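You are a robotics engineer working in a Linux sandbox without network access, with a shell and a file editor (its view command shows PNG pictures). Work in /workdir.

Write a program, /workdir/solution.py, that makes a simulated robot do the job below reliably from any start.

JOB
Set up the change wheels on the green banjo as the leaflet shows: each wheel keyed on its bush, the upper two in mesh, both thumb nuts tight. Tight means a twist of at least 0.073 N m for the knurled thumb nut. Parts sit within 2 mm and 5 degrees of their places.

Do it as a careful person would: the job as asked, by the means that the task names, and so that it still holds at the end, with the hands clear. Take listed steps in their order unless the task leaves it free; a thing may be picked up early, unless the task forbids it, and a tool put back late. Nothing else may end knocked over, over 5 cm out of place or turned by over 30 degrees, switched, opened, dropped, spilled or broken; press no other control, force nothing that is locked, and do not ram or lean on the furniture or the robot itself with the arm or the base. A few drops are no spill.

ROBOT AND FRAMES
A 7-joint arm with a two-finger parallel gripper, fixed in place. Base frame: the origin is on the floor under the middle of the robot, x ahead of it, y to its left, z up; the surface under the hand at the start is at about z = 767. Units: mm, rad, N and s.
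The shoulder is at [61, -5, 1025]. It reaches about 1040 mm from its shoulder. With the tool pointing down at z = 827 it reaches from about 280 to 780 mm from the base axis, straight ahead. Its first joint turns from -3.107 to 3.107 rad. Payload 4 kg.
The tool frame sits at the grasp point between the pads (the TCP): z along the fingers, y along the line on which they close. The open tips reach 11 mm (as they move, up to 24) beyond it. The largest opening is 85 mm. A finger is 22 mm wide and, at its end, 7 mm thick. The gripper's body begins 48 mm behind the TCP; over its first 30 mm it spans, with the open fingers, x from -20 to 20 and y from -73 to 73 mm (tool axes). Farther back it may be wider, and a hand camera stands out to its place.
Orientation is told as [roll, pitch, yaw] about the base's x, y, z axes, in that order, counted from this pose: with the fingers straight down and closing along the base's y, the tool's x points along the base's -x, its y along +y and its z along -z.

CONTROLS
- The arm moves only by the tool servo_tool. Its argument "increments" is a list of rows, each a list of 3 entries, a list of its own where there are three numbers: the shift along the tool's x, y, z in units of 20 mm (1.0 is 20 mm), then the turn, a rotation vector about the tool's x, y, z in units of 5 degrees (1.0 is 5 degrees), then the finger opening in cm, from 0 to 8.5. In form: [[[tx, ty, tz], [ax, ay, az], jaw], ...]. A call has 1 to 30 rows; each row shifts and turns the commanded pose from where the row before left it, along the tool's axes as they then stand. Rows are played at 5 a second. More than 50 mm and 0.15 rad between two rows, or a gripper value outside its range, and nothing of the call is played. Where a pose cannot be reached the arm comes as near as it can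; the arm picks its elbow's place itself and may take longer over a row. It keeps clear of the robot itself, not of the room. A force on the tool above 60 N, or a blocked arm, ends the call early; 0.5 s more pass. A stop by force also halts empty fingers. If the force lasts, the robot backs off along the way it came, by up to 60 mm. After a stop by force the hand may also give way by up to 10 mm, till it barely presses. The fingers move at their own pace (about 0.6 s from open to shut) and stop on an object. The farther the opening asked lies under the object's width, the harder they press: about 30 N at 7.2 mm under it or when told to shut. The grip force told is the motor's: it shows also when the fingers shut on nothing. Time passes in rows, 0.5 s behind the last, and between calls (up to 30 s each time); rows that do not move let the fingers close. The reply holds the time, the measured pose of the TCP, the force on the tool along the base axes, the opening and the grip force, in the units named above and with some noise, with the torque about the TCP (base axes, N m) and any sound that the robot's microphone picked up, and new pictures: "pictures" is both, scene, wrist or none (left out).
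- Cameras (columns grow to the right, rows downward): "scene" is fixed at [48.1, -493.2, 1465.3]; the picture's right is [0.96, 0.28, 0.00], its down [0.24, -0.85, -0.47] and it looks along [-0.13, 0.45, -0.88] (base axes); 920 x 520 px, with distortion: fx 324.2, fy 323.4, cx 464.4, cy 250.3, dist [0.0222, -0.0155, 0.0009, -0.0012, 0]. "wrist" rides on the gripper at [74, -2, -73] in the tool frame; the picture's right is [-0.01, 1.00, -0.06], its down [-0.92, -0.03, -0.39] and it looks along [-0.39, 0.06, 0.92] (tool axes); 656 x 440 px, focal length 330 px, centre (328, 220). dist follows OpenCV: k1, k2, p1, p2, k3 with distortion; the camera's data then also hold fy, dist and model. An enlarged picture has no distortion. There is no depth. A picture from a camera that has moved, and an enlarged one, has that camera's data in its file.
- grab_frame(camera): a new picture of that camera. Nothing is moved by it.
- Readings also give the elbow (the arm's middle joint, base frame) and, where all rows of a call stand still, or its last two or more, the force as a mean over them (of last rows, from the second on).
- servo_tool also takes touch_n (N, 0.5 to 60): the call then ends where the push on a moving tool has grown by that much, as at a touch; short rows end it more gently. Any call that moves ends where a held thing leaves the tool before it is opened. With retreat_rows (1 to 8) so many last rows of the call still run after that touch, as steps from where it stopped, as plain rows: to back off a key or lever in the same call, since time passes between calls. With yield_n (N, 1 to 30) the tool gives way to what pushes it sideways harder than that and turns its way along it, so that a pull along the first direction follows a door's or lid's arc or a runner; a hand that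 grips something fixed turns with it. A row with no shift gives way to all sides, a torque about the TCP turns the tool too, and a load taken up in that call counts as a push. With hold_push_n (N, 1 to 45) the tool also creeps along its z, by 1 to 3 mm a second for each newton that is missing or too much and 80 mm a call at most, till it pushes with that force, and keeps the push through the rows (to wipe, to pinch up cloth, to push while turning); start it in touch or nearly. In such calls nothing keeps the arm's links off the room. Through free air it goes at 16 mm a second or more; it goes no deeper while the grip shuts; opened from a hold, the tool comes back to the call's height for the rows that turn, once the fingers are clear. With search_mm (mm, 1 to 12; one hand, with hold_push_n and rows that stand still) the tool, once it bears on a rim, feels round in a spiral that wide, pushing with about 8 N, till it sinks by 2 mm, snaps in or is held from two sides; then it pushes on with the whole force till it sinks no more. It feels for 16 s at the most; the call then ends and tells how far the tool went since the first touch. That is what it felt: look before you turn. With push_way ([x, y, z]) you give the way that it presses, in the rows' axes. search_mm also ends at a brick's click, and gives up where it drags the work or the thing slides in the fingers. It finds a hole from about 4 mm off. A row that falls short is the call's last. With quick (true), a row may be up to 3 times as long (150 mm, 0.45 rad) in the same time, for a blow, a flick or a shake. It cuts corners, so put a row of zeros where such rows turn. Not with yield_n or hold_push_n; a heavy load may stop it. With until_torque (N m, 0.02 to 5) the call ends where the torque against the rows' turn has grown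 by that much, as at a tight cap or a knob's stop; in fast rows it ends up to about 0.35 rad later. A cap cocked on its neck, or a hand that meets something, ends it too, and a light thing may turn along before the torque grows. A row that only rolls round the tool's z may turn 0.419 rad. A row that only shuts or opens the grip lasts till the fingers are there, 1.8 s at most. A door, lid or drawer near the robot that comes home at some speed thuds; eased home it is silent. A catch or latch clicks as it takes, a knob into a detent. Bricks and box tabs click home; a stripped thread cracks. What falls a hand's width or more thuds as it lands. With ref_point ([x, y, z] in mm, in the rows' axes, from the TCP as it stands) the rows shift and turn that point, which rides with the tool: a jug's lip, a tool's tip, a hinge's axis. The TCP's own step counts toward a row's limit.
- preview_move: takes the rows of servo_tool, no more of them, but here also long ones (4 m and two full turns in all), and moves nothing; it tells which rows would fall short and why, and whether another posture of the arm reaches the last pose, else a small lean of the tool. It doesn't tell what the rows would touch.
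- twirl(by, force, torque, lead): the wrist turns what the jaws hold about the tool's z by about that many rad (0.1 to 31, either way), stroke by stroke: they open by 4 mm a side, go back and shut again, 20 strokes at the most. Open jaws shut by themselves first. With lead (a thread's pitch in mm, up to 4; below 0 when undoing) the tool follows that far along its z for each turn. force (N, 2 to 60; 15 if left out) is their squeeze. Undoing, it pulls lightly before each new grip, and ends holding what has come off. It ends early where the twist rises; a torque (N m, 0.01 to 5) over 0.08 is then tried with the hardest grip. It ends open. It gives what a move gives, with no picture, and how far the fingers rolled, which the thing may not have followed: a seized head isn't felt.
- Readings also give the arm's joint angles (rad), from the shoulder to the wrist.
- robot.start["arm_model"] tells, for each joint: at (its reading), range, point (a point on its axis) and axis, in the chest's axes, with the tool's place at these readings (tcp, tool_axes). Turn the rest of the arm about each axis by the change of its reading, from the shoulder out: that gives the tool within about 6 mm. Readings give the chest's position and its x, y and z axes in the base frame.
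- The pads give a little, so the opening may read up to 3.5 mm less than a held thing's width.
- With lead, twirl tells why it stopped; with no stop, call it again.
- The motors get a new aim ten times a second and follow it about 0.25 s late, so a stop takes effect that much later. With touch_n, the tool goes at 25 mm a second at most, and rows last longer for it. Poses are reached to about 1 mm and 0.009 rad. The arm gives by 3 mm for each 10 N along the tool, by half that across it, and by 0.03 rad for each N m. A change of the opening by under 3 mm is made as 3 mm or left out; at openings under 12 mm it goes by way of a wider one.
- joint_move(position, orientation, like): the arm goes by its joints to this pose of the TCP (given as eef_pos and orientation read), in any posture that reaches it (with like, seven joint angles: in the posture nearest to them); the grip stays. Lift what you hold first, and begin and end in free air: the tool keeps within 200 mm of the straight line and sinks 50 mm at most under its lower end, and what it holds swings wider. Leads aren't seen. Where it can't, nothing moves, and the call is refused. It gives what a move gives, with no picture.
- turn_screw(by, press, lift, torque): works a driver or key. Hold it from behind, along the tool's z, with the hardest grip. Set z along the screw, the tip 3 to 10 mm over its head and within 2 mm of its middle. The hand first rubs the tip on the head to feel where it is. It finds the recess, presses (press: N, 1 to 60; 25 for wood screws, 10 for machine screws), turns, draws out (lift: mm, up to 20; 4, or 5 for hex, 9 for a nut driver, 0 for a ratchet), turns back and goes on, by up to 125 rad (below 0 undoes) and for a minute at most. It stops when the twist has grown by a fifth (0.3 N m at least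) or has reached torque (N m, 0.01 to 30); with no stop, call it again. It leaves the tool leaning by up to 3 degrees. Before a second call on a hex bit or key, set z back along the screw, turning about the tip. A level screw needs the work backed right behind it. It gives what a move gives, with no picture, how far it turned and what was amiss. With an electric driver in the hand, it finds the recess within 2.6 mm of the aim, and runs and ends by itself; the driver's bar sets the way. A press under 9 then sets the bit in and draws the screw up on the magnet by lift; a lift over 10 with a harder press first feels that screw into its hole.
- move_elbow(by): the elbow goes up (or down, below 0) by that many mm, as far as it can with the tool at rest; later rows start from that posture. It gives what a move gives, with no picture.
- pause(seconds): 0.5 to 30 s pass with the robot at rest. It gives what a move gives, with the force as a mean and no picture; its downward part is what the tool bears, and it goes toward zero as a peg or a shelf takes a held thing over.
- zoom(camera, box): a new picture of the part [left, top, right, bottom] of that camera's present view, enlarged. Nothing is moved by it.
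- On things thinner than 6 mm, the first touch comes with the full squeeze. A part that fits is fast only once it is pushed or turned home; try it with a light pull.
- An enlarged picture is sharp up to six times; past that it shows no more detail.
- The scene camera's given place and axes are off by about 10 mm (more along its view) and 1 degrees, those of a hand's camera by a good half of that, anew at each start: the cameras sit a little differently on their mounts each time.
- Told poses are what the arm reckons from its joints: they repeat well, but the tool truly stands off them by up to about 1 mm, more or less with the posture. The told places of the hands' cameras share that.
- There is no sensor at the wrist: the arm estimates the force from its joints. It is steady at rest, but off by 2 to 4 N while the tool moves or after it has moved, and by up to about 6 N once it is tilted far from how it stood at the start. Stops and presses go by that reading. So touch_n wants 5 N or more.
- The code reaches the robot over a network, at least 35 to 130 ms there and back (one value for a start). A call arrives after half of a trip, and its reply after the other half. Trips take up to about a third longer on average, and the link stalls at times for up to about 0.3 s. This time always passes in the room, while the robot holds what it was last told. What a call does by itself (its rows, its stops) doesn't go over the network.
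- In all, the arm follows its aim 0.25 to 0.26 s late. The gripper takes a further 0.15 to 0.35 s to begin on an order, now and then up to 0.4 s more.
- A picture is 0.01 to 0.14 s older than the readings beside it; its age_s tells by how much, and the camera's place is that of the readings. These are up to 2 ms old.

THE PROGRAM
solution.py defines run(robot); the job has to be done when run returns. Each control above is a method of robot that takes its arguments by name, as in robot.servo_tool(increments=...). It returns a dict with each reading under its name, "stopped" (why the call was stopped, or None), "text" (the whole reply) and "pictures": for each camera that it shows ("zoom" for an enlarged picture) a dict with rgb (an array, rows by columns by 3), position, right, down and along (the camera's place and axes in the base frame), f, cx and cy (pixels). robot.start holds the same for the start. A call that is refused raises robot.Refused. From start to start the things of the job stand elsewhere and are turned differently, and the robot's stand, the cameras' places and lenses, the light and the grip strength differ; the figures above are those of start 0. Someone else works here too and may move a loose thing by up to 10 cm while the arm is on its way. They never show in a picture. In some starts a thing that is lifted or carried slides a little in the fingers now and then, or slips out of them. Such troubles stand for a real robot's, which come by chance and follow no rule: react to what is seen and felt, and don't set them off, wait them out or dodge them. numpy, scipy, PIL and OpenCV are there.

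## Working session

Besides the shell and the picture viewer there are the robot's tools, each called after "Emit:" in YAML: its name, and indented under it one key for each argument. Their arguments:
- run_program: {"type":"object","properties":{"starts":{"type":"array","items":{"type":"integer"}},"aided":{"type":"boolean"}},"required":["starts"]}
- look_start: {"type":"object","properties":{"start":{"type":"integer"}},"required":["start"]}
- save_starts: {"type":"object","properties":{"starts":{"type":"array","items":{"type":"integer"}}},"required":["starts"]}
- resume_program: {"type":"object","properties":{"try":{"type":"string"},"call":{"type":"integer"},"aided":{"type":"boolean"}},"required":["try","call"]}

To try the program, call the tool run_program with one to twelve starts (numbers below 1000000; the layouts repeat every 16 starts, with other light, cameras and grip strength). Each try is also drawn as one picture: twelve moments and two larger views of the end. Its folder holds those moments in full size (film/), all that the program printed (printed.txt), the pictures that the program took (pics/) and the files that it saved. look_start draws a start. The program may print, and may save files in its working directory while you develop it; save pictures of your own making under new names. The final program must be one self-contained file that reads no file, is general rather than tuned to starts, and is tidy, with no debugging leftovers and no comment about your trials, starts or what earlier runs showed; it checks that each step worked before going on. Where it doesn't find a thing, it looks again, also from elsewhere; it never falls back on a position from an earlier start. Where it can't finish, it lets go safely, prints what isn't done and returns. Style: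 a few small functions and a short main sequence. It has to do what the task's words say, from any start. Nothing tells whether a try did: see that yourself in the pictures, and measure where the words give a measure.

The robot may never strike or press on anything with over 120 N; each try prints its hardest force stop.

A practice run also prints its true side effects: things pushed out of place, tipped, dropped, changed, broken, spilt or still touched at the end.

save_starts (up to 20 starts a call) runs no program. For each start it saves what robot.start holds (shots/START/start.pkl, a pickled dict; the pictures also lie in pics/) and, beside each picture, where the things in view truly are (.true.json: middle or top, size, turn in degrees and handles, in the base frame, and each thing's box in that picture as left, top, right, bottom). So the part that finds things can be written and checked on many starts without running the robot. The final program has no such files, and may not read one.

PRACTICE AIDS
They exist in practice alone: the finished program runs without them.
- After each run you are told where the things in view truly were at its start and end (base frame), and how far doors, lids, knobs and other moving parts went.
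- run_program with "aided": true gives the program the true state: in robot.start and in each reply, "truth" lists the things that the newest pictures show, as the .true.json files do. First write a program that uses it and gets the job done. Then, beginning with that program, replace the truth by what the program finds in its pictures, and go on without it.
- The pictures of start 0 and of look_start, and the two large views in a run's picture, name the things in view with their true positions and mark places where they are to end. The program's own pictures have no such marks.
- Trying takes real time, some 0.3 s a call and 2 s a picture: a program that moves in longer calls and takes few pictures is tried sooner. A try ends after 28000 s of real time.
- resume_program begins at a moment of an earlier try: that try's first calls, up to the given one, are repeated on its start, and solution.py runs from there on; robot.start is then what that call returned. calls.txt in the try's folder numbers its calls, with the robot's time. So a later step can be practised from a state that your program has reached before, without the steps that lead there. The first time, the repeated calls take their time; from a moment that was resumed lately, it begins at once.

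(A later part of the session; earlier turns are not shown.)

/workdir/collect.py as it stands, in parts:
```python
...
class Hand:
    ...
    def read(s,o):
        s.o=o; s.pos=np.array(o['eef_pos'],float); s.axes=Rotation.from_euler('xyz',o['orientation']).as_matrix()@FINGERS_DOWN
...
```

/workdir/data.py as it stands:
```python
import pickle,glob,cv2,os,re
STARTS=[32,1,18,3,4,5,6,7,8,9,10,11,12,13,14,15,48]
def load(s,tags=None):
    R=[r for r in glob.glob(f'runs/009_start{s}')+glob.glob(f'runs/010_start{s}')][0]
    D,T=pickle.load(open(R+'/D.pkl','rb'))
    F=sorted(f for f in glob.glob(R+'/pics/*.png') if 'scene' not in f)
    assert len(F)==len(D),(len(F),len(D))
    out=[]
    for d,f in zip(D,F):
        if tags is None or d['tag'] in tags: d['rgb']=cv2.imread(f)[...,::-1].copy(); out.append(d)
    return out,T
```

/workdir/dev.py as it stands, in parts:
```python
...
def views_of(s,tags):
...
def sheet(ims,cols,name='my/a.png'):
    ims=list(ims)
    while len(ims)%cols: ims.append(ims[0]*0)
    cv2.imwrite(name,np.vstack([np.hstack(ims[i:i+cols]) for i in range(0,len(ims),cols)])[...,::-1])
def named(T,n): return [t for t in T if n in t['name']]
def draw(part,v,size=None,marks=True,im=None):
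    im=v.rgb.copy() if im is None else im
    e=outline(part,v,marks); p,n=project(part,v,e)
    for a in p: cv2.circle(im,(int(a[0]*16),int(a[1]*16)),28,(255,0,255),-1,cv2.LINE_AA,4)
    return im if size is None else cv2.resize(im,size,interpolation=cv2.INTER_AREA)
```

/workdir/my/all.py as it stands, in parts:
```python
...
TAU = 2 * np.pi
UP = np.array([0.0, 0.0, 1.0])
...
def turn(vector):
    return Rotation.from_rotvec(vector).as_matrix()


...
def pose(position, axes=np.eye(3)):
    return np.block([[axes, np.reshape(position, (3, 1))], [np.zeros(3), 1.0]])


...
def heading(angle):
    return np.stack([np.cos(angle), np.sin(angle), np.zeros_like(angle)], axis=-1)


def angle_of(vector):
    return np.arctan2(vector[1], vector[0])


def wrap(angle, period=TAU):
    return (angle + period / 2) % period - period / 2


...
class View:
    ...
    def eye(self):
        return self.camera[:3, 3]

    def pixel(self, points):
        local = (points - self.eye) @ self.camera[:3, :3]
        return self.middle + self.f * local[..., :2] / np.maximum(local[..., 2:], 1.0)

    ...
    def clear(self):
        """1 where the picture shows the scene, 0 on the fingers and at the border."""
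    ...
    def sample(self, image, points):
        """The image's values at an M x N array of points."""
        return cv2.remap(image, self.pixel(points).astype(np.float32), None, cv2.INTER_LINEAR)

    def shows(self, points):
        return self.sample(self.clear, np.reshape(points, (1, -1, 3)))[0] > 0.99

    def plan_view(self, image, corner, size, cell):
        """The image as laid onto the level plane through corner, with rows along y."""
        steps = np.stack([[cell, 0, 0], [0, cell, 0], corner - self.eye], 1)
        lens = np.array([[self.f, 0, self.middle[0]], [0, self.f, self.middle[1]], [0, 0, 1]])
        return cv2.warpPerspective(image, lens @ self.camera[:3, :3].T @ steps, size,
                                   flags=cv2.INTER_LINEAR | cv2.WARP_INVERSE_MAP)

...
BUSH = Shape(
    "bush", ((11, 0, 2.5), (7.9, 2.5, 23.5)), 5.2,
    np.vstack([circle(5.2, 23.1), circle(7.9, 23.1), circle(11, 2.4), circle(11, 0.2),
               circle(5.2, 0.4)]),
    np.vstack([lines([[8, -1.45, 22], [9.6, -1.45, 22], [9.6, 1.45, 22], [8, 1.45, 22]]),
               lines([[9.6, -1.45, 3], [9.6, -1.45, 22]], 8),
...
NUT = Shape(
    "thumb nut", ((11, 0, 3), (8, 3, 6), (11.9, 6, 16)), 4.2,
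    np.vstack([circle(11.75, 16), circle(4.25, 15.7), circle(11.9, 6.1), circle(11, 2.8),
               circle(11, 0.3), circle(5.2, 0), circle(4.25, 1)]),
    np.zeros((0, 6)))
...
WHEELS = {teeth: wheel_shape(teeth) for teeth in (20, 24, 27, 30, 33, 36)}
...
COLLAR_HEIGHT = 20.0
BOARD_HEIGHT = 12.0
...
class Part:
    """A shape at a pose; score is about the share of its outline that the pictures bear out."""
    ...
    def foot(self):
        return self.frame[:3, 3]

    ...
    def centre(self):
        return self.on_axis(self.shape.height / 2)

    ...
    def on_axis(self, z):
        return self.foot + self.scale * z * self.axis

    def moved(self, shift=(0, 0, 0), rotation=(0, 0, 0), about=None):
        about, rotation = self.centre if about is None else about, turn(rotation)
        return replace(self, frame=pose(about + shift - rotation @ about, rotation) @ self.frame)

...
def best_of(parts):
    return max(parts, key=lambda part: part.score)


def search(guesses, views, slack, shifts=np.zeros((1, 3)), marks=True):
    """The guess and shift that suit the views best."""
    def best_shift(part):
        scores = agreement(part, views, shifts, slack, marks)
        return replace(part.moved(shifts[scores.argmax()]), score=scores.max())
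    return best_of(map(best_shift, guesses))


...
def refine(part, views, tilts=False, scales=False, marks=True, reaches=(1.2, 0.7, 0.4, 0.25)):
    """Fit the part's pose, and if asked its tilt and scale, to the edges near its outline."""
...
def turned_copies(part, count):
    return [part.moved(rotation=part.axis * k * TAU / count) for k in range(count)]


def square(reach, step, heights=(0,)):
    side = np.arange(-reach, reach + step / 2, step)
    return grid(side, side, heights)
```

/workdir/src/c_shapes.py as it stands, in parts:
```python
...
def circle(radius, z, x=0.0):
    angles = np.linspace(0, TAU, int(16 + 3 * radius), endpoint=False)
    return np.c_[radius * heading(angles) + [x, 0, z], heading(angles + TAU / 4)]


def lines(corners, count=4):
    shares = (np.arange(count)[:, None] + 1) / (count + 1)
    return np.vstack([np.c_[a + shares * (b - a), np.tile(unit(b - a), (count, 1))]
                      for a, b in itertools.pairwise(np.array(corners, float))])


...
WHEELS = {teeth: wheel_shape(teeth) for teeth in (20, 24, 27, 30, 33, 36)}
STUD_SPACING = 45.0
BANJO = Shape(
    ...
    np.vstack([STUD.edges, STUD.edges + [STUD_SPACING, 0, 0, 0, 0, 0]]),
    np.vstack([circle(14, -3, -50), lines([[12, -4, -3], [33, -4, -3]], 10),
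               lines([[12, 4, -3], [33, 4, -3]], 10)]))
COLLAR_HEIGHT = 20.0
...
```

View /workdir/my/a.png

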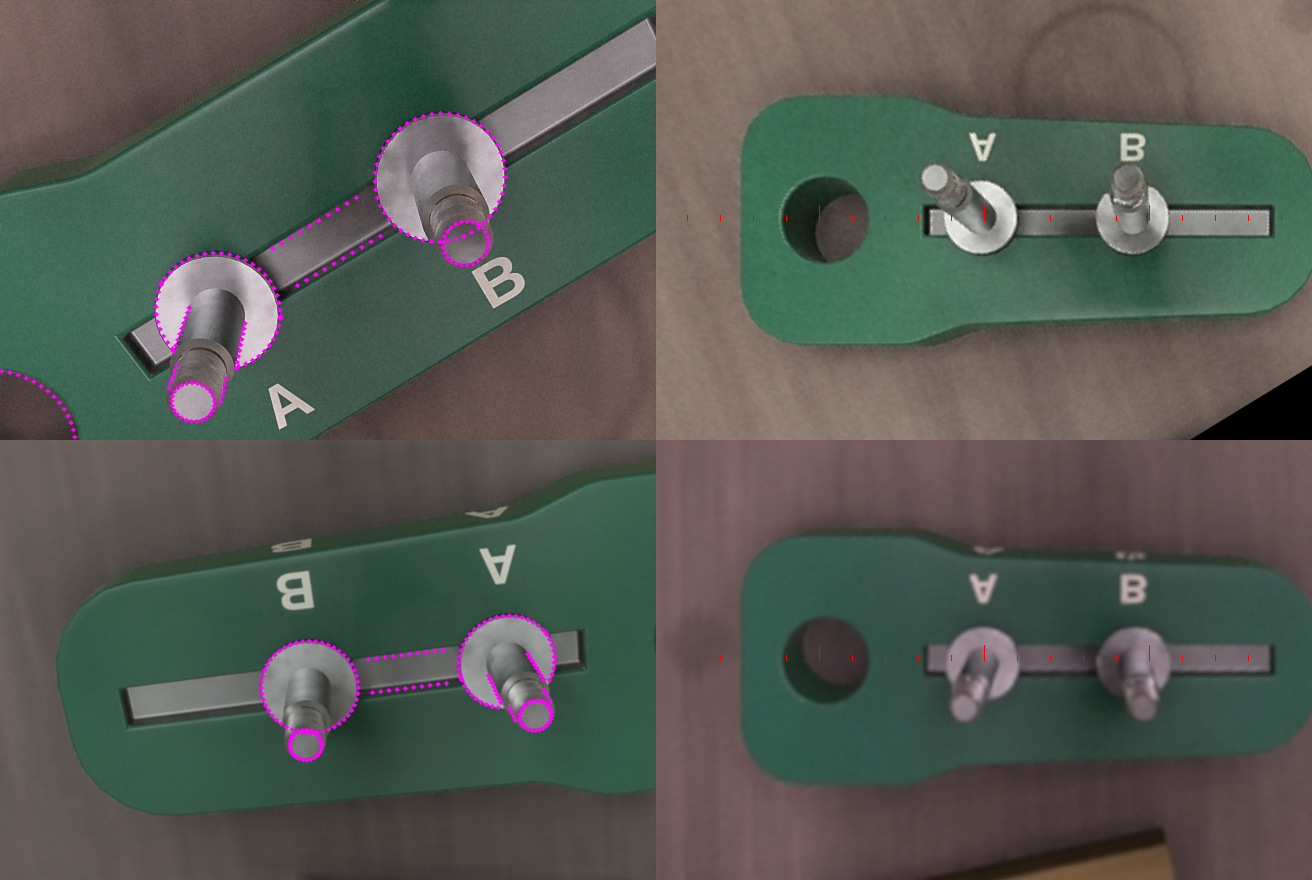

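```bash
cd /workdir; python3 - <<'E'
s=open('src/c_shapes.py').read()
s=s.replace("STUD_SPACING = 45.0","STUD_SPACING = 45.4").replace("circle(14, -3, -50), lines([[12, -4, -3], [33, -4, -3]], 10),\n               lines([[12, 4, -3], [33, 4, -3]], 10)]))","circle(13, -3, -48), lines([[12, -4.4, -3], [33, -4.4, -3]], 10),\n               lines([[12, 4.4, -3], [33, 4.4, -3]], 10)]))")
open('src/c_shapes.py','w').write(s)
E
cat > t3.py <<'E'
from dev import *
import time,sys
def texture(v):
    g=np.log(v.rgb.astype(np.float32)+12)
    d=cv2.GaussianBlur(g,(0,0),.8)-cv2.GaussianBlur(g,(0,0),2.2)
    n=np.sqrt(cv2.GaussianBlur((d*d).sum(2),(0,0),2.5)+.03**2)
    return np.dstack([d/n[...,None],np.ones_like(n)])*v.clear[...,None]
def hmap(vs,corner,size,cell=1.25):
    tx=[texture(v) for v in vs]; best=np.zeros(size[::-1],'f4'); H=best.copy(); zs=np.arange(0,44,1.5); C=[]
    for z in zs:
        S=np.zeros(size[::-1]+(4,),'f4'); Q=S.copy()
        for v,t in zip(vs,tx):
            w=v.plan_view(t,corner+z*UP,size,cell); S+=w; Q+=w*w
        n=S[...,3]; q=Q[...,:3].sum(2); cross=((S[...,:3]**2).sum(2)-q)/np.maximum(n*(n-1),6)
        C.append(cv2.GaussianBlur(cross,(0,0),1.6)/(cv2.GaussianBlur(q/np.maximum(n,1),(0,0),1.6)+.08))
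    C=np.array(C); return zs[C.argmax(0)],C.max(0)
ims=[]
for s in map(int,sys.argv[1:]):
    h,V,T=views_of(s,['low','survey']); B=named(T,'banjo')[0]; tb=B['foot_top_z'][0]
    P=np.array([t['centre'] for t in T if any(k in t['name'] for k in ('keyed','knurled','twenty-four'))]).mean(0)
    t=time.time(); H,C=hmap(V['survey']+V['low'],np.r_[P[:2]-200,tb],(320,320)); print(time.time()-t)
    im=cv2.applyColorMap((H*6).astype('u1'),cv2.COLORMAP_TURBO)[...,::-1]; im[C<.3]=128
    v=min(V['survey'],key=lambda v:np.linalg.norm(v.pixel(P)-[328,160]))
    ims+=[im,v.plan_view(v.rgb,np.r_[P[:2]-200,tb+15],(320,320),1.25)]
sheet(ims,4)
E
python3 t3.py 32 7 6 15 3 13
```

```text
0.9396874904632568
0.8555545806884766
0.8690590858459473
0.8643167018890381
0.8906021118164062
0.8309850692749023
```

View /workdir/my/a.png

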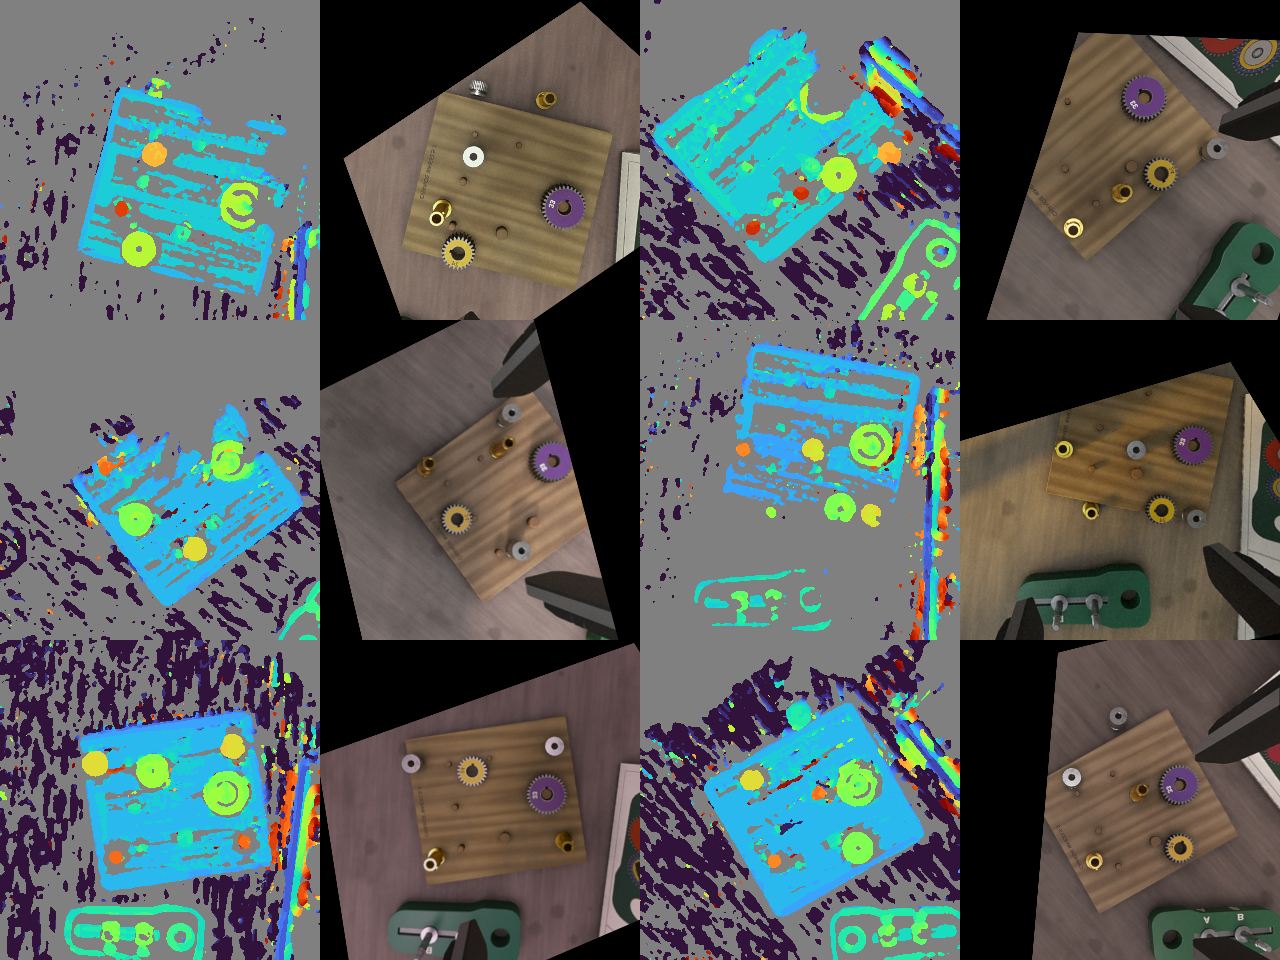

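```bash
cd /workdir; cat > src/d_find.py <<'E'
# ---------------------------------------------------------------- finding things

def texture(view):
    """Fine detail at even contrast; the fourth channel tells where it is valid."""
    light = np.log(view.rgb.astype(np.float32) + 12)
    detail = cv2.GaussianBlur(light, (0, 0), 0.8) - cv2.GaussianBlur(light, (0, 0), 2.2)
    contrast = np.sqrt(cv2.GaussianBlur((detail ** 2).sum(2), (0, 0), 2.5) + 0.03 ** 2)
    return np.dstack([detail / contrast[..., None], view.clear]) * view.clear[..., None]


class Relief:
    """Heights above the bench, from the level at which overlapping views agree best."""
    CELL = 1.25

    def __init__(self, views, table):
        eyes = np.array([view.eye[:2] for view in views])
        self.views, self.table = views, table
        self.corner = np.r_[eyes.min(0) - 130, table]
        size = tuple(int(n) for n in (np.ptp(eyes, axis=0) + 260) / self.CELL)
        textures = [texture(view) for view in views]
        self.heights, best = np.zeros(size[::-1]), np.full(size[::-1], 0.3)
        for height in np.arange(0, 44, 1.5):
            match, count = self.match(textures, size, height)
            self.heights[match > best] = height
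            best = np.maximum(best, match)
        self.heights, self.seen = ndimage.median_filter(self.heights, 3), count > 2.5

    def match(self, textures, size, height):
        total, squares = np.zeros((2, *size[::-1], 4), np.float32)
        for view, image in zip(self.views, textures):
            laid = view.plan_view(image, self.corner + height * UP, size, self.CELL)
            cv2.accumulate(laid, total)
            cv2.accumulateSquare(laid, squares)
        colours = np.float32([1, 1, 1, 0])
        count, own = total[..., 3], squares @ colours
        shared = (total ** 2 @ colours - own) / np.maximum(count * (count - 1), 4)
        own = cv2.GaussianBlur(own / np.maximum(count, 1), (0, 0), 1.6)
        return cv2.GaussianBlur(shared, (0, 0), 1.6) / (own + 0.08), count

    def look_up(self, layer, points):
        cells = (np.atleast_2d(points) - self.corner)[:, 1::-1] / self.CELL
        return ndimage.map_coordinates(layer, cells.T, order=0)

    def places(self, mask, stride):
        rows, columns = np.nonzero(mask[::stride, ::stride])
        return self.corner + self.CELL * stride * np.c_[columns, rows, 0 * rows]

    def views_of(self, point):
        views = sorted(self.views, key=lambda view: np.linalg.norm(view.eye - point))
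        return [view for view in views if view.shows(point + square(12, 24)).all()][:4]

    def candidates(self, guesses):
        """Where parts that lie like the guesses may be, the likeliest first."""
        found, views = [], {}
        for guess in guesses:
            top = 2 * guess.centre[2] - guess.lowest - self.table
            level = (abs(self.heights - top + 2) < 4).astype(np.float32)
            across = int(1.6 * guess.shape.radius / self.CELL)
            places = self.places(cv2.blur(level, (across, across)) > 0.15, 1)[::2] * [1, 1, 0]
            tiles = 40 * np.round(places / 40)
            for tile in np.unique(tiles, axis=0):
                if tuple(tile) not in views:
                    views[tuple(tile)] = self.views_of(tile + (self.table + 20) * UP)
                shifts = places[(tiles == tile).all(1)] - tile
                found.append(search([guess.moved(tile)], views[tuple(tile)], 0.8, shifts, False))
        kept = []
        for part in sorted(found, key=lambda part: -part.score)[:300]:
            if all(np.linalg.norm(part.centre - other.centre) > 18 for other in kept):
                kept.append(part)
        return kept


def resting_poses(shape, scale, table, upset):
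    """The ways in which a part can lie on the bench, a board or the banjo."""
    def lying(tilt, count, levels):
        for k, level in itertools.product(range(count), levels):
            part = Part(shape, scale, pose([0, 0, 0], turn(tilt * heading(k * TAU / count))))
            yield part.moved([*-part.centre[:2], table + scale * level - part.lowest])

    levels = (0, BOARD_HEIGHT, COLLAR_HEIGHT - 3)
    if not upset:
        return list(lying(0, 1, levels))
    if shape.teeth:
        return [*lying(0.36, 10, [0]), *lying(0.25, 8, [BOARD_HEIGHT])]
    return [*lying(TAU / 2, 1, levels), *lying(1.72 if shape is BUSH else TAU / 4, 16, levels[:2])]


E
cat >> dev.py <<'E'
NAMES={'keyed bush':BUSH,'knurled thumb nut':NUT,'thirty tooth wheel':WHEELS[30],'thirty-six tooth wheel':WHEELS[36],'twenty tooth wheel':WHEELS[20],'twenty-four tooth wheel':WHEELS[24]}
E
cat > t4.py <<'E'
from dev import *
import time,sys
from multiprocessing import Pool
cv2.setNumThreads(1)
def one(s):
    h,V,T=views_of(s,['low','survey']); B=named(T,'banjo')[0]; tb=B['foot_top_z'][0]; sc=B['size'][0]/176
    t=time.time(); R=Relief(V['survey']+V['low'],tb); o=[f'{s}: {time.time()-t:.0f}s']
    for n,sh in NAMES.items():
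        C=R.candidates(resting_poses(sh,sc,tb,False)+resting_poses(sh,sc,tb,True))
        w=[]
        for c in C[:3 if sh.teeth==0 else 2]:
            u=min(T,key=lambda t:np.linalg.norm(t['centre']-c.centre)); d=np.linalg.norm(u['centre']-c.centre)
            w.append('%.0f%s'%(100*c.score,('*' if abs(np.degrees(c.tilt)-u['tilt'])<12 else '~') if u['name']==n and d<6 else ''))
        o.append(sh.name[:2]+' '+','.join(w))
    return ' | '.join(o)+f' {time.time()-t:.0f}s'
for r in Pool(2).imap(one,STARTS): print(r)
E
OMP_NUM_THREADS=1 python3 t4.py
```

```text
32: 4s | bu 75*,68*,52 | th 60*,37,34 | 30 49*,42 | 36 72*,35 | 20 85*,46 | 24 53*,41 35s
1: 5s | bu 65*,57*,56 | th 57*,56~,39 | 30 49*,44 | 36 61*,36 | 20 74*,49 | 24 59*,48 38s
18: 5s | bu 68*,61*,54 | th 69*,56*,32 | 30 45,42* | 36 66*,38 | 20 85*,48 | 24 60*,39 42s
3: 4s | bu 70*,64*,49 | th 71*,60~,44 | 30 53*,42 | 36 67*,34 | 20 79*,51 | 24 58*,54 45s
4: 5s | bu 62,62*,51 | th 57*,55*,34 | 30 79*,44 | 36 75*,45 | 20 60*,46 | 24 71*,46 48s
5: 4s | bu 64*,62*,48 | th 65*,59~,33 | 30 50*,37 | 36 64*,31 | 20 82*,42 | 24 73*,40 52s
6: 4s | bu 56*,55*,46 | th 63~,45,34 | 30 50*,45 | 36 75*,41 | 20 89*,49 | 24 66*,47 33s
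7: 5s | bu 74*,64*,51 | th 56*,40,31 | 30 52*,40 | 36 71*,35 | 20 89*,48 | 24 64*,41 36s
8: 5s | bu 64*,63*,55 | th 61~,60~,43 | 30 54*,46 | 36 73*,48 | 20 74*,50 | 24 67*,56 54s
9: 4s | bu 65*,58*,49 | th 77*,71*,32 | 30 75*,45 | 36 57*,36 | 20 51*,51 | 24 51*,42 37s
10: 4s | bu 70*,59*,51 | th 56~,55*,30 | 30 48*,40 | 36 64*,39 | 20 80*,43 | 24 53*,45 39s
11: 4s | bu 66*,56,46* | th 64*,55~,42 | 30 66*,44 | 36 68*,38 | 20 90*,51 | 24 70*,55 33s
12: 4s | bu 68*,60*,52 | th 65~,62*,45 | 30 51*,48 | 36 72*,40 | 20 70*,52 | 24 64*,57 42s
13: 4s | bu 67*,61*,53 | th 60*,58~,36 | 30 46,41 | 36 54*,40 | 20 73*,51 | 24 67*,42 41s
14: 5s | bu 72,59,52* | th 60~,58*,39 | 30 52*,42 | 36 72*,42 | 20 74*,51 | 24 72*,48 53s
15: 3s | bu 65*,55*,51 | th 63*,57~,38 | 30 59*,40 | 36 69*,40 | 20 62*,46 | 24 78*,53 32s
48: 4s | bu 69*,67*,53 | th 66*,60*,41 | 30 53*,38 | 36 66*,33 | 20 82*,58 | 24 69*,41 39s
```

```bash
cd /workdir; cat >> src/d_find.py <<'E'
def find_key(part, views):
    """Turn a located bush or wheel till its key, or its teeth and keyway, suit the views."""
    if not len(part.shape.marks):
        return part
    marks_only = replace(part, shape=replace(part.shape, edges=part.shape.edges[:0]))
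    found = search(turned_copies(marks_only, 240), views, 0.2)
    return replace(found, shape=part.shape)


def locate(guesses, views, reach):
    """The precise pose of the part that lies within reach of one of the guesses."""
    def polished(part):
        return refine(part, views, tilts=np.sin(part.tilt) > 0.02, marks=False)

    rough = [search([guess], views, 0.6, square(reach, 1.0), False) for guess in guesses]
    part = best_of(map(polished, sorted(rough, key=lambda part: -part.score)[:4]))
    return refine(find_key(part, views), views, np.sin(part.tilt) > 0.02, reaches=(0.4, 0.25))


E
cat > t5.py <<'E'
from dev import *
import time,sys
from multiprocessing import Pool
cv2.setNumThreads(1)
def one(s):
    h,V,T=views_of(s,['part','studs']); B=named(T,'banjo')[0]; tb=B['foot_top_z'][0]; sc=B['size'][0]/176; o=[]; ims=[]; t0=time.time(); cols=[]
    for v in V['part']:
        t=v.d['thing']
        if t['name'] not in NAMES: continue
        sh=NAMES[t['name']]
        G=[g.moved([*t['centre'][:2],0]) for u in (0,1) for g in resting_poses(sh,sc,tb,u)]
        p=locate(G,[v],6); e=p.centre-t['centre']; dk=np.degrees(wrap(p.key-np.radians(t['yaw']))) if sh is not NUT else 0; dt=np.degrees(p.tilt)-t['tilt']
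        bad=np.linalg.norm(e)>2.5 or abs(dk)>2 or abs(dt)>3
        x='%s %.0f'%(sh.name[:2],100*p.score)+(' k%.1f'%dk if sh is not NUT else '/%.0f'%(100*locate([g for g in G if abs(g.tilt-np.radians(t['tilt']))>1],[v],6).score))+(' z%.1f'%e[2])+(' BAD t%.0f'%dt if bad else '')
        o.append(x)
        if bad or t['tilt']: im=draw(p,v,(328,220)); cv2.putText(im,f'{s} '+x,(2,14),0,.45,(255,255,255)); ims.append(im)
    return f'{s} '+'|'.join(o)+f' {time.time()-t0:.0f}s',ims
I=[]
for r,ims in Pool(2).imap(one,STARTS): print(r); I+=ims
sheet(I[:24],4)
E
OMP_NUM_THREADS=1 python3 t5.py
```

```text
32 th 25/25 z6.4 BAD t-90|bu 82 k0.6 z1.6 BAD t0|th 79/47 z0.3|bu 80 k-1.7 z1.6|24 87 k0.1 z0.8|20 101 k-0.2 z0.7|36 86 k0.0 z-0.1|30 85 k-0.5 z0.0 4s
1 th 78/50 z-1.2|bu 77 k-0.0 z0.3|24 90 k0.2 z-0.3|bu 85 k0.4 z1.5|th 74/50 z-0.8|20 99 k-0.5 z-0.1|36 83 k0.1 z-0.8|30 86 k-0.4 z-1.0 5s
18 th 81/50 z0.4|bu 80 k0.4 z2.9 BAD t0|bu 85 k-1.0 z2.0|24 91 k0.3 z1.8|th 75/52 z0.1|20 101 k0.2 z1.2|30 89 k-0.2 z1.0|36 3 k132.1 z10.3 BAD t-14 4s
3 th 79/48 z-0.0|th 82/49 z-0.2|24 88 k0.0 z0.7|bu 87 k-0.6 z3.2 BAD t0|bu 9 k-125.9 z-12.7 BAD t98|36 78 k-0.1 z-0.5|20 96 k0.3 z0.9|30 77 k-0.3 z-0.1 4s
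4 bu 87 k145.1 z2.5 BAD t0|th 69/40 z-0.0|th 79/53 z0.2|24 88 k-0.2 z1.7|bu 82 k-1.0 z2.2 BAD t0|20 98 k-0.0 z0.8|36 80 k-0.4 z-0.2|30 81 k0.2 z0.7 4s
5 bu 78 k-0.4 z2.8 BAD t0|th 73/47 z0.5|th 72/51 z0.1|bu 79 k-0.7 z2.8 BAD t0|24 90 k0.5 z1.3|20 99 k-0.5 z0.6|36 83 k-0.3 z-0.6|30 82 k-0.2 z-0.3 4s
6 bu 81 k-0.2 z1.0|24 91 k-0.2 z-0.5|bu 76 k1.2 z0.6 BAD t0|th 77/35 z-1.3|th 77/46 z-1.1|20 95 k-0.1 z-0.6|30 85 k-0.4 z-0.7|36 81 k-0.4 z-1.0 4s
7 th 40/21 z4.0 BAD t3|bu 76 k-0.3 z1.4|bu 80 k-1.1 z1.8|24 91 k-0.4 z0.9|th 77/49 z0.6|20 96 k0.1 z0.9|30 81 k0.3 z0.2|36 80 k0.1 z-0.1 4s
8 bu 81 k-0.1 z2.7 BAD t0|bu 81 k-0.5 z2.6 BAD t0|th 73/49 z0.8|24 87 k0.3 z1.0|th 71/51 z0.7|20 93 k0.1 z1.3|30 74 k-0.4 z1.5|36 77 k-0.1 z-0.2 4s
9 bu 85 k-0.7 z2.6 BAD t0|th 76/52 z0.1|bu 85 k0.7 z2.1|24 93 k-0.4 z1.2|th 76/53 z-0.1|36 88 k0.2 z-0.3|20 100 k-0.0 z0.9|30 89 k-0.5 z0.3 4s
10 bu 84 k-0.5 z2.2|th 74/42 z-0.2|24 89 k-0.5 z1.8|th 73/44 z-0.6|bu 80 k0.4 z1.6|20 97 k0.3 z1.1|36 80 k-0.2 z0.1|30 82 k0.1 z-0.0 4s
11 th 6/6 z-6.2 BAD t89|bu 73 k0.5 z1.5|bu 79 k0.4 z1.3|24 89 k-0.2 z0.3|th 79/38 z-0.3|20 94 k-0.3 z0.6|30 79 k-0.3 z-0.8|36 78 k-0.3 z-0.0 4s
12 th 83/48 z-0.1|bu 86 k0.7 z2.6 BAD t0|bu 87 k0.0 z2.8 BAD t0|24 90 k-0.4 z0.8|th 81/52 z0.2|36 82 k-0.3 z-0.6|20 98 k-0.2 z0.6|30 85 k0.0 z-0.2 5s
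13 th 79/50 z0.8|th 83/51 z1.0|bu 82 k-1.0 z2.7 BAD t0|bu 79 k0.2 z3.2 BAD t0|24 94 k0.2 z1.7|20 100 k0.3 z1.7|36 83 k-0.3 z0.2|30 84 k-0.1 z0.3 5s
14 th 81/51 z0.4|bu 78 k-0.4 z1.1|bu 80 k-0.5 z2.4 BAD t0|24 90 k-0.3 z1.1|th 81/50 z0.5|20 96 k0.3 z1.3|36 76 k0.2 z-0.1|30 79 k-0.1 z0.4 5s
15 bu 9 k-36.7 z-1.9 BAD t97|th 75/49 z-0.2|24 91 k-0.4 z0.5|bu 81 k-0.8 z1.7 BAD t0|th 72/48 z-0.1|36 77 k0.8 z-0.3|30 82 k0.3 z0.5|20 98 k0.3 z0.2 4s
48 th 65/51 z-0.9|bu 83 k0.5 z1.6 BAD t0|th 76/52 z0.5|bu 83 k-0.9 z1.8|24 90 k0.0 z1.1|20 100 k-0.2 z1.1|36 80 k0.2 z-0.3|30 81 k-0.6 z0.3 4s
```

View /workdir/my/a.png

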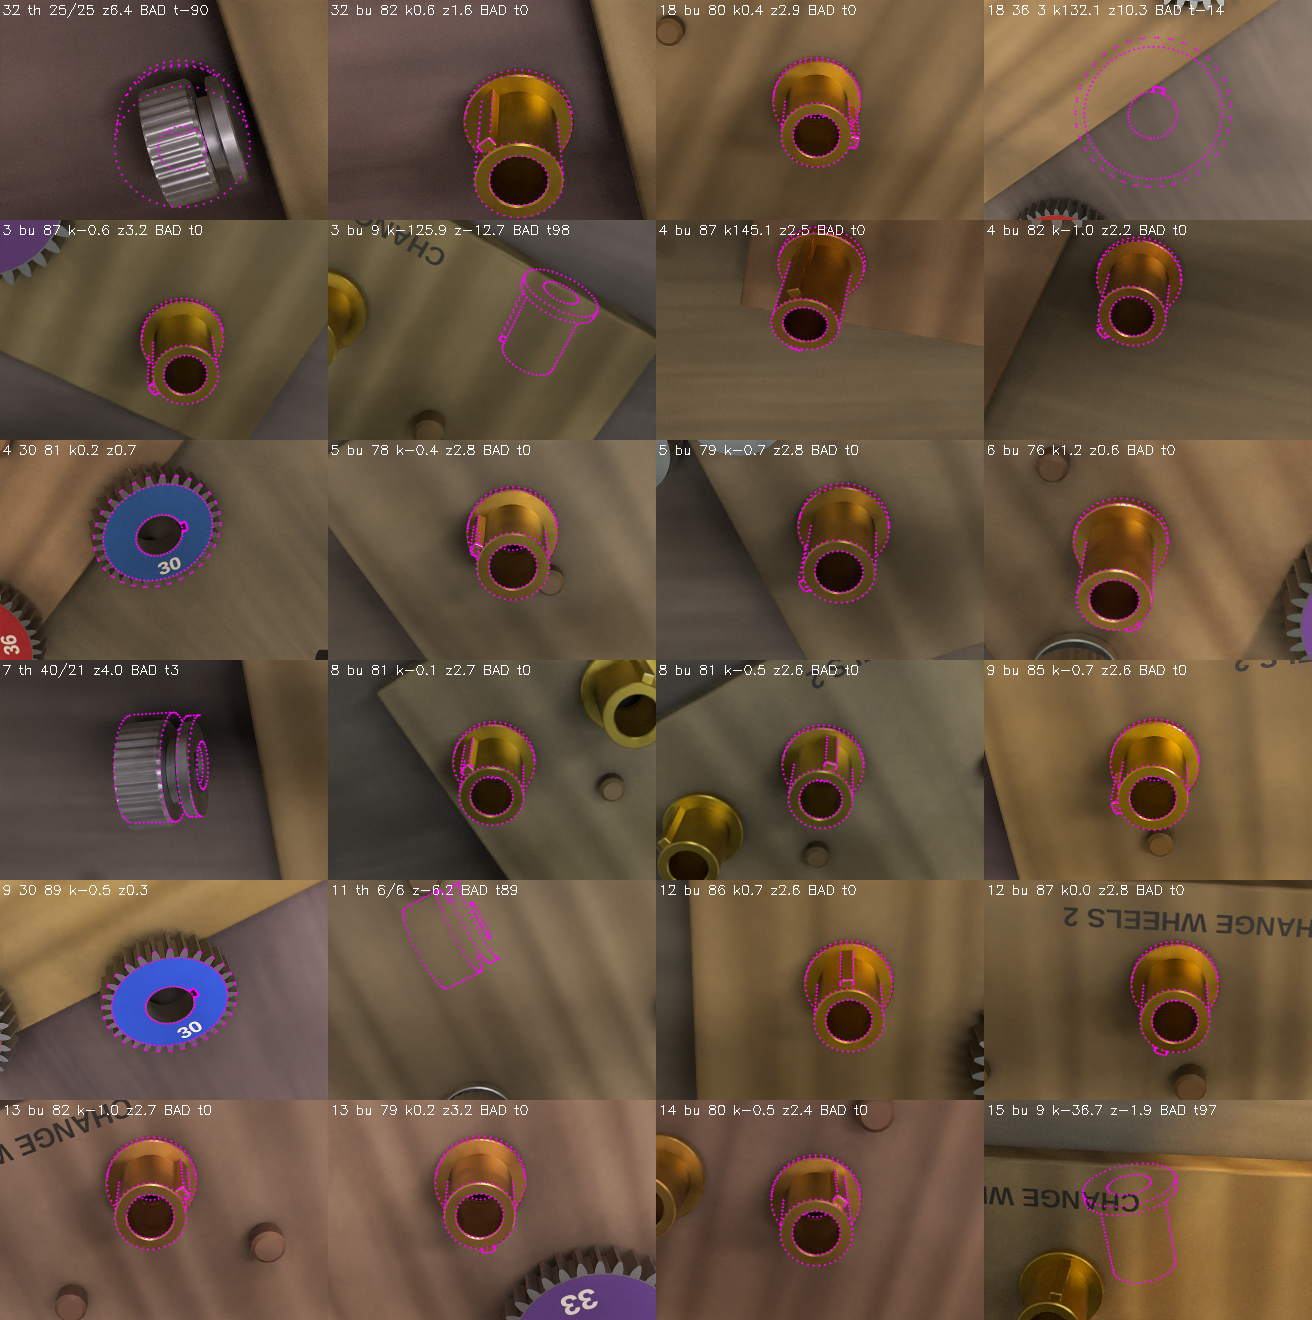

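```bash
cd /workdir; cat > t6.py <<'E'
from dev import *
import pickle
from scipy.sparse import lil_matrix
# per-circle radius and height, with parts fixed at their true level
C={BUSH:[(5.2,23.1),(5.6,23.5),(7.55,23.5),(7.95,23.1),(11,2.2),(10.7,2.5),(11,.2)],NUT:[(11.75,16),(4.25,15.7),(4.6,16),(11.9,6.1),(11,.3)]}
for n in (20,24,30,36): C[WHEELS[n]]=[(.75*n-2.175,10),(8.75,10),(8.2,10)]
inst={k:[] for k in C}
for s in STARTS[:15]:
    h,V,T=views_of(s,['part','studs']); B=named(T,'banjo')[0]; tb=B['foot_top_z'][0]; sc=B['size'][0]/176
    for v in V['part']:
        t=v.d['thing']
        if t['name'] not in NAMES or t['tilt']: continue
        sh=NAMES[t['name']]; z=tb+.2+12*sc*(t['foot_top_z'][0]>tb+5)
        p=locate([Part(sh,sc,pose([*t['centre'][:2],z]))],[v],4)
        if p.score<.6: continue
        top=p.on_axis(sh.height); d=top-v.eye; p=p.moved(d*(z-p.foot[2])/d[2]); inst[sh].append((p,v))
for sh,cs in C.items():
    print(sh.name,len(inst[sh]))
    for r,z in cs:
        # mean radial gradient profile, for far / side / near sectors
        t=np.arange(-.8,.81,.04); out=[]
        for a0 in (0,TAU/4,TAU/2):
            G=0
            for p,v in inst[sh]:
                e=angle_of(v.eye-p.foot); a=e+np.r_[a0+np.linspace(-.4,.4,15),-a0+np.linspace(-.4,.4,15)]
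                P=p.foot+p.scale*(heading(a)[:,None]*(r+t)[None,:,None]+z*UP)
                g=np.linalg.norm(np.gradient(v.sample(v.rgb.astype('f4'),P),axis=1),axis=2); G=G+g.mean(0)
            G=ndimage.gaussian_filter1d(G,1)/len(inst[sh]); k=[i for i in range(1,len(t)-1) if G[i]>=max(G[i-1],G[i+1]) and G[i]>.5*G.max()]
            out.append(' '.join('%.2f(%.1f)'%(r+t[i]+.02*(G[i-1]-G[i+1])/(G[i-1]-2*G[i]+G[i+1]),G[i]) for i in k[:3]))
        print('  ',round(r,2),z,'near/side/far',' | '.join(out))
E
python3 t6.py
```

```text
bush 29
   5.2 23.1 near/side/far 5.26(17.8) | 5.18(15.8) | 5.25(30.5) 5.78(20.1)
   5.6 23.5 near/side/far 5.44(18.9) | 5.15(16.0) | 5.05(28.2) 5.57(20.3)
   7.55 23.5 near/side/far 7.61(13.2) 8.10(18.1) | 7.67(4.7) 7.99(7.6) | 7.78(5.5)
   7.95 23.1 near/side/far 7.45(11.8) 7.93(18.1) | 8.00(7.9) | 8.02(5.6)
   11 2.2 near/side/far 10.91(8.3) 11.31(12.0) | 11.24(5.2) 11.50(5.6) | 10.40(0.6) 10.84(0.6) 11.34(0.5)
   10.7 2.5 near/side/far 11.00(8.3) 11.43(12.6) | 11.20(5.8) | 10.30(0.5) 10.60(0.6)
   11 0.2 near/side/far 10.70(9.1) | 11.43(4.3) | 10.57(0.6) 11.33(0.6)
thumb nut 27
   11.75 16 near/side/far 11.74(16.4) | 11.73(13.4) | 11.72(7.7)
   4.25 15.7 near/side/far 4.53(23.5) | 4.33(18.2) 4.65(9.3) | 4.30(34.2)
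   4.6 16 near/side/far 4.66(24.9) | 4.31(16.5) 4.66(9.3) | 4.15(31.9) 4.67(16.0)
   11.9 6.1 near/side/far 11.67(13.2) 12.09(13.8) | 11.22(1.8) 11.75(2.1) 11.96(2.3) | 11.71(1.0) 12.19(1.1)
   11 0.3 near/side/far  | 10.61(1.9) 11.02(1.9) 11.42(1.5) | 11.43(5.1) 11.62(4.9)
20 tooth wheel 15
   12.82 10 near/side/far 12.80(21.2) | 12.81(23.5) | 12.83(22.5)
   8.75 10 near/side/far 8.24(14.6) 8.79(22.6) | 8.18(13.2) 8.80(23.8) | 8.14(12.1) 8.81(21.7)
   8.2 10 near/side/far 8.24(14.6) 8.79(22.3) | 8.18(13.0) 8.80(24.0) | 8.14(12.0) 8.81(21.9)
24 tooth wheel 15
   15.82 10 near/side/far 15.78(10.0) 16.09(10.4) | 15.80(10.8) 16.05(9.6) | 15.84(11.8)
   8.75 10 near/side/far 8.22(18.8) 8.78(10.0) | 8.18(17.6) 8.81(11.1) | 8.16(10.2) 8.83(11.3)
   8.2 10 near/side/far 8.22(18.7) 8.78(9.9) | 8.18(17.4) 8.81(11.2) | 8.16(10.2) 8.83(11.3)
30 tooth wheel 13
   20.32 10 near/side/far 20.30(8.1) 20.62(7.7) | 20.25(7.2) 20.54(7.2) | 20.27(4.6)
   8.75 10 near/side/far 8.25(12.4) | 8.18(11.1) 8.82(5.9) | 8.11(10.4) 8.74(5.5)
   8.2 10 near/side/far 8.25(12.4) | 8.18(11.0) 8.82(5.9) | 8.11(10.4) 8.74(5.5)
36 tooth wheel 14
   24.82 10 near/side/far 24.72(7.8) 25.02(6.0) | 24.68(7.2) 24.93(6.2) | 24.67(5.0)
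   8.75 10 near/side/far 8.24(9.5) 8.82(6.2) | 8.17(9.4) 8.83(6.1) | 8.12(8.7) 8.73(5.7)
   8.2 10 near/side/far 8.24(9.5) 8.82(6.2) | 8.17(9.4) 8.83(6.1) | 8.12(8.7) 8.73(5.7)
```

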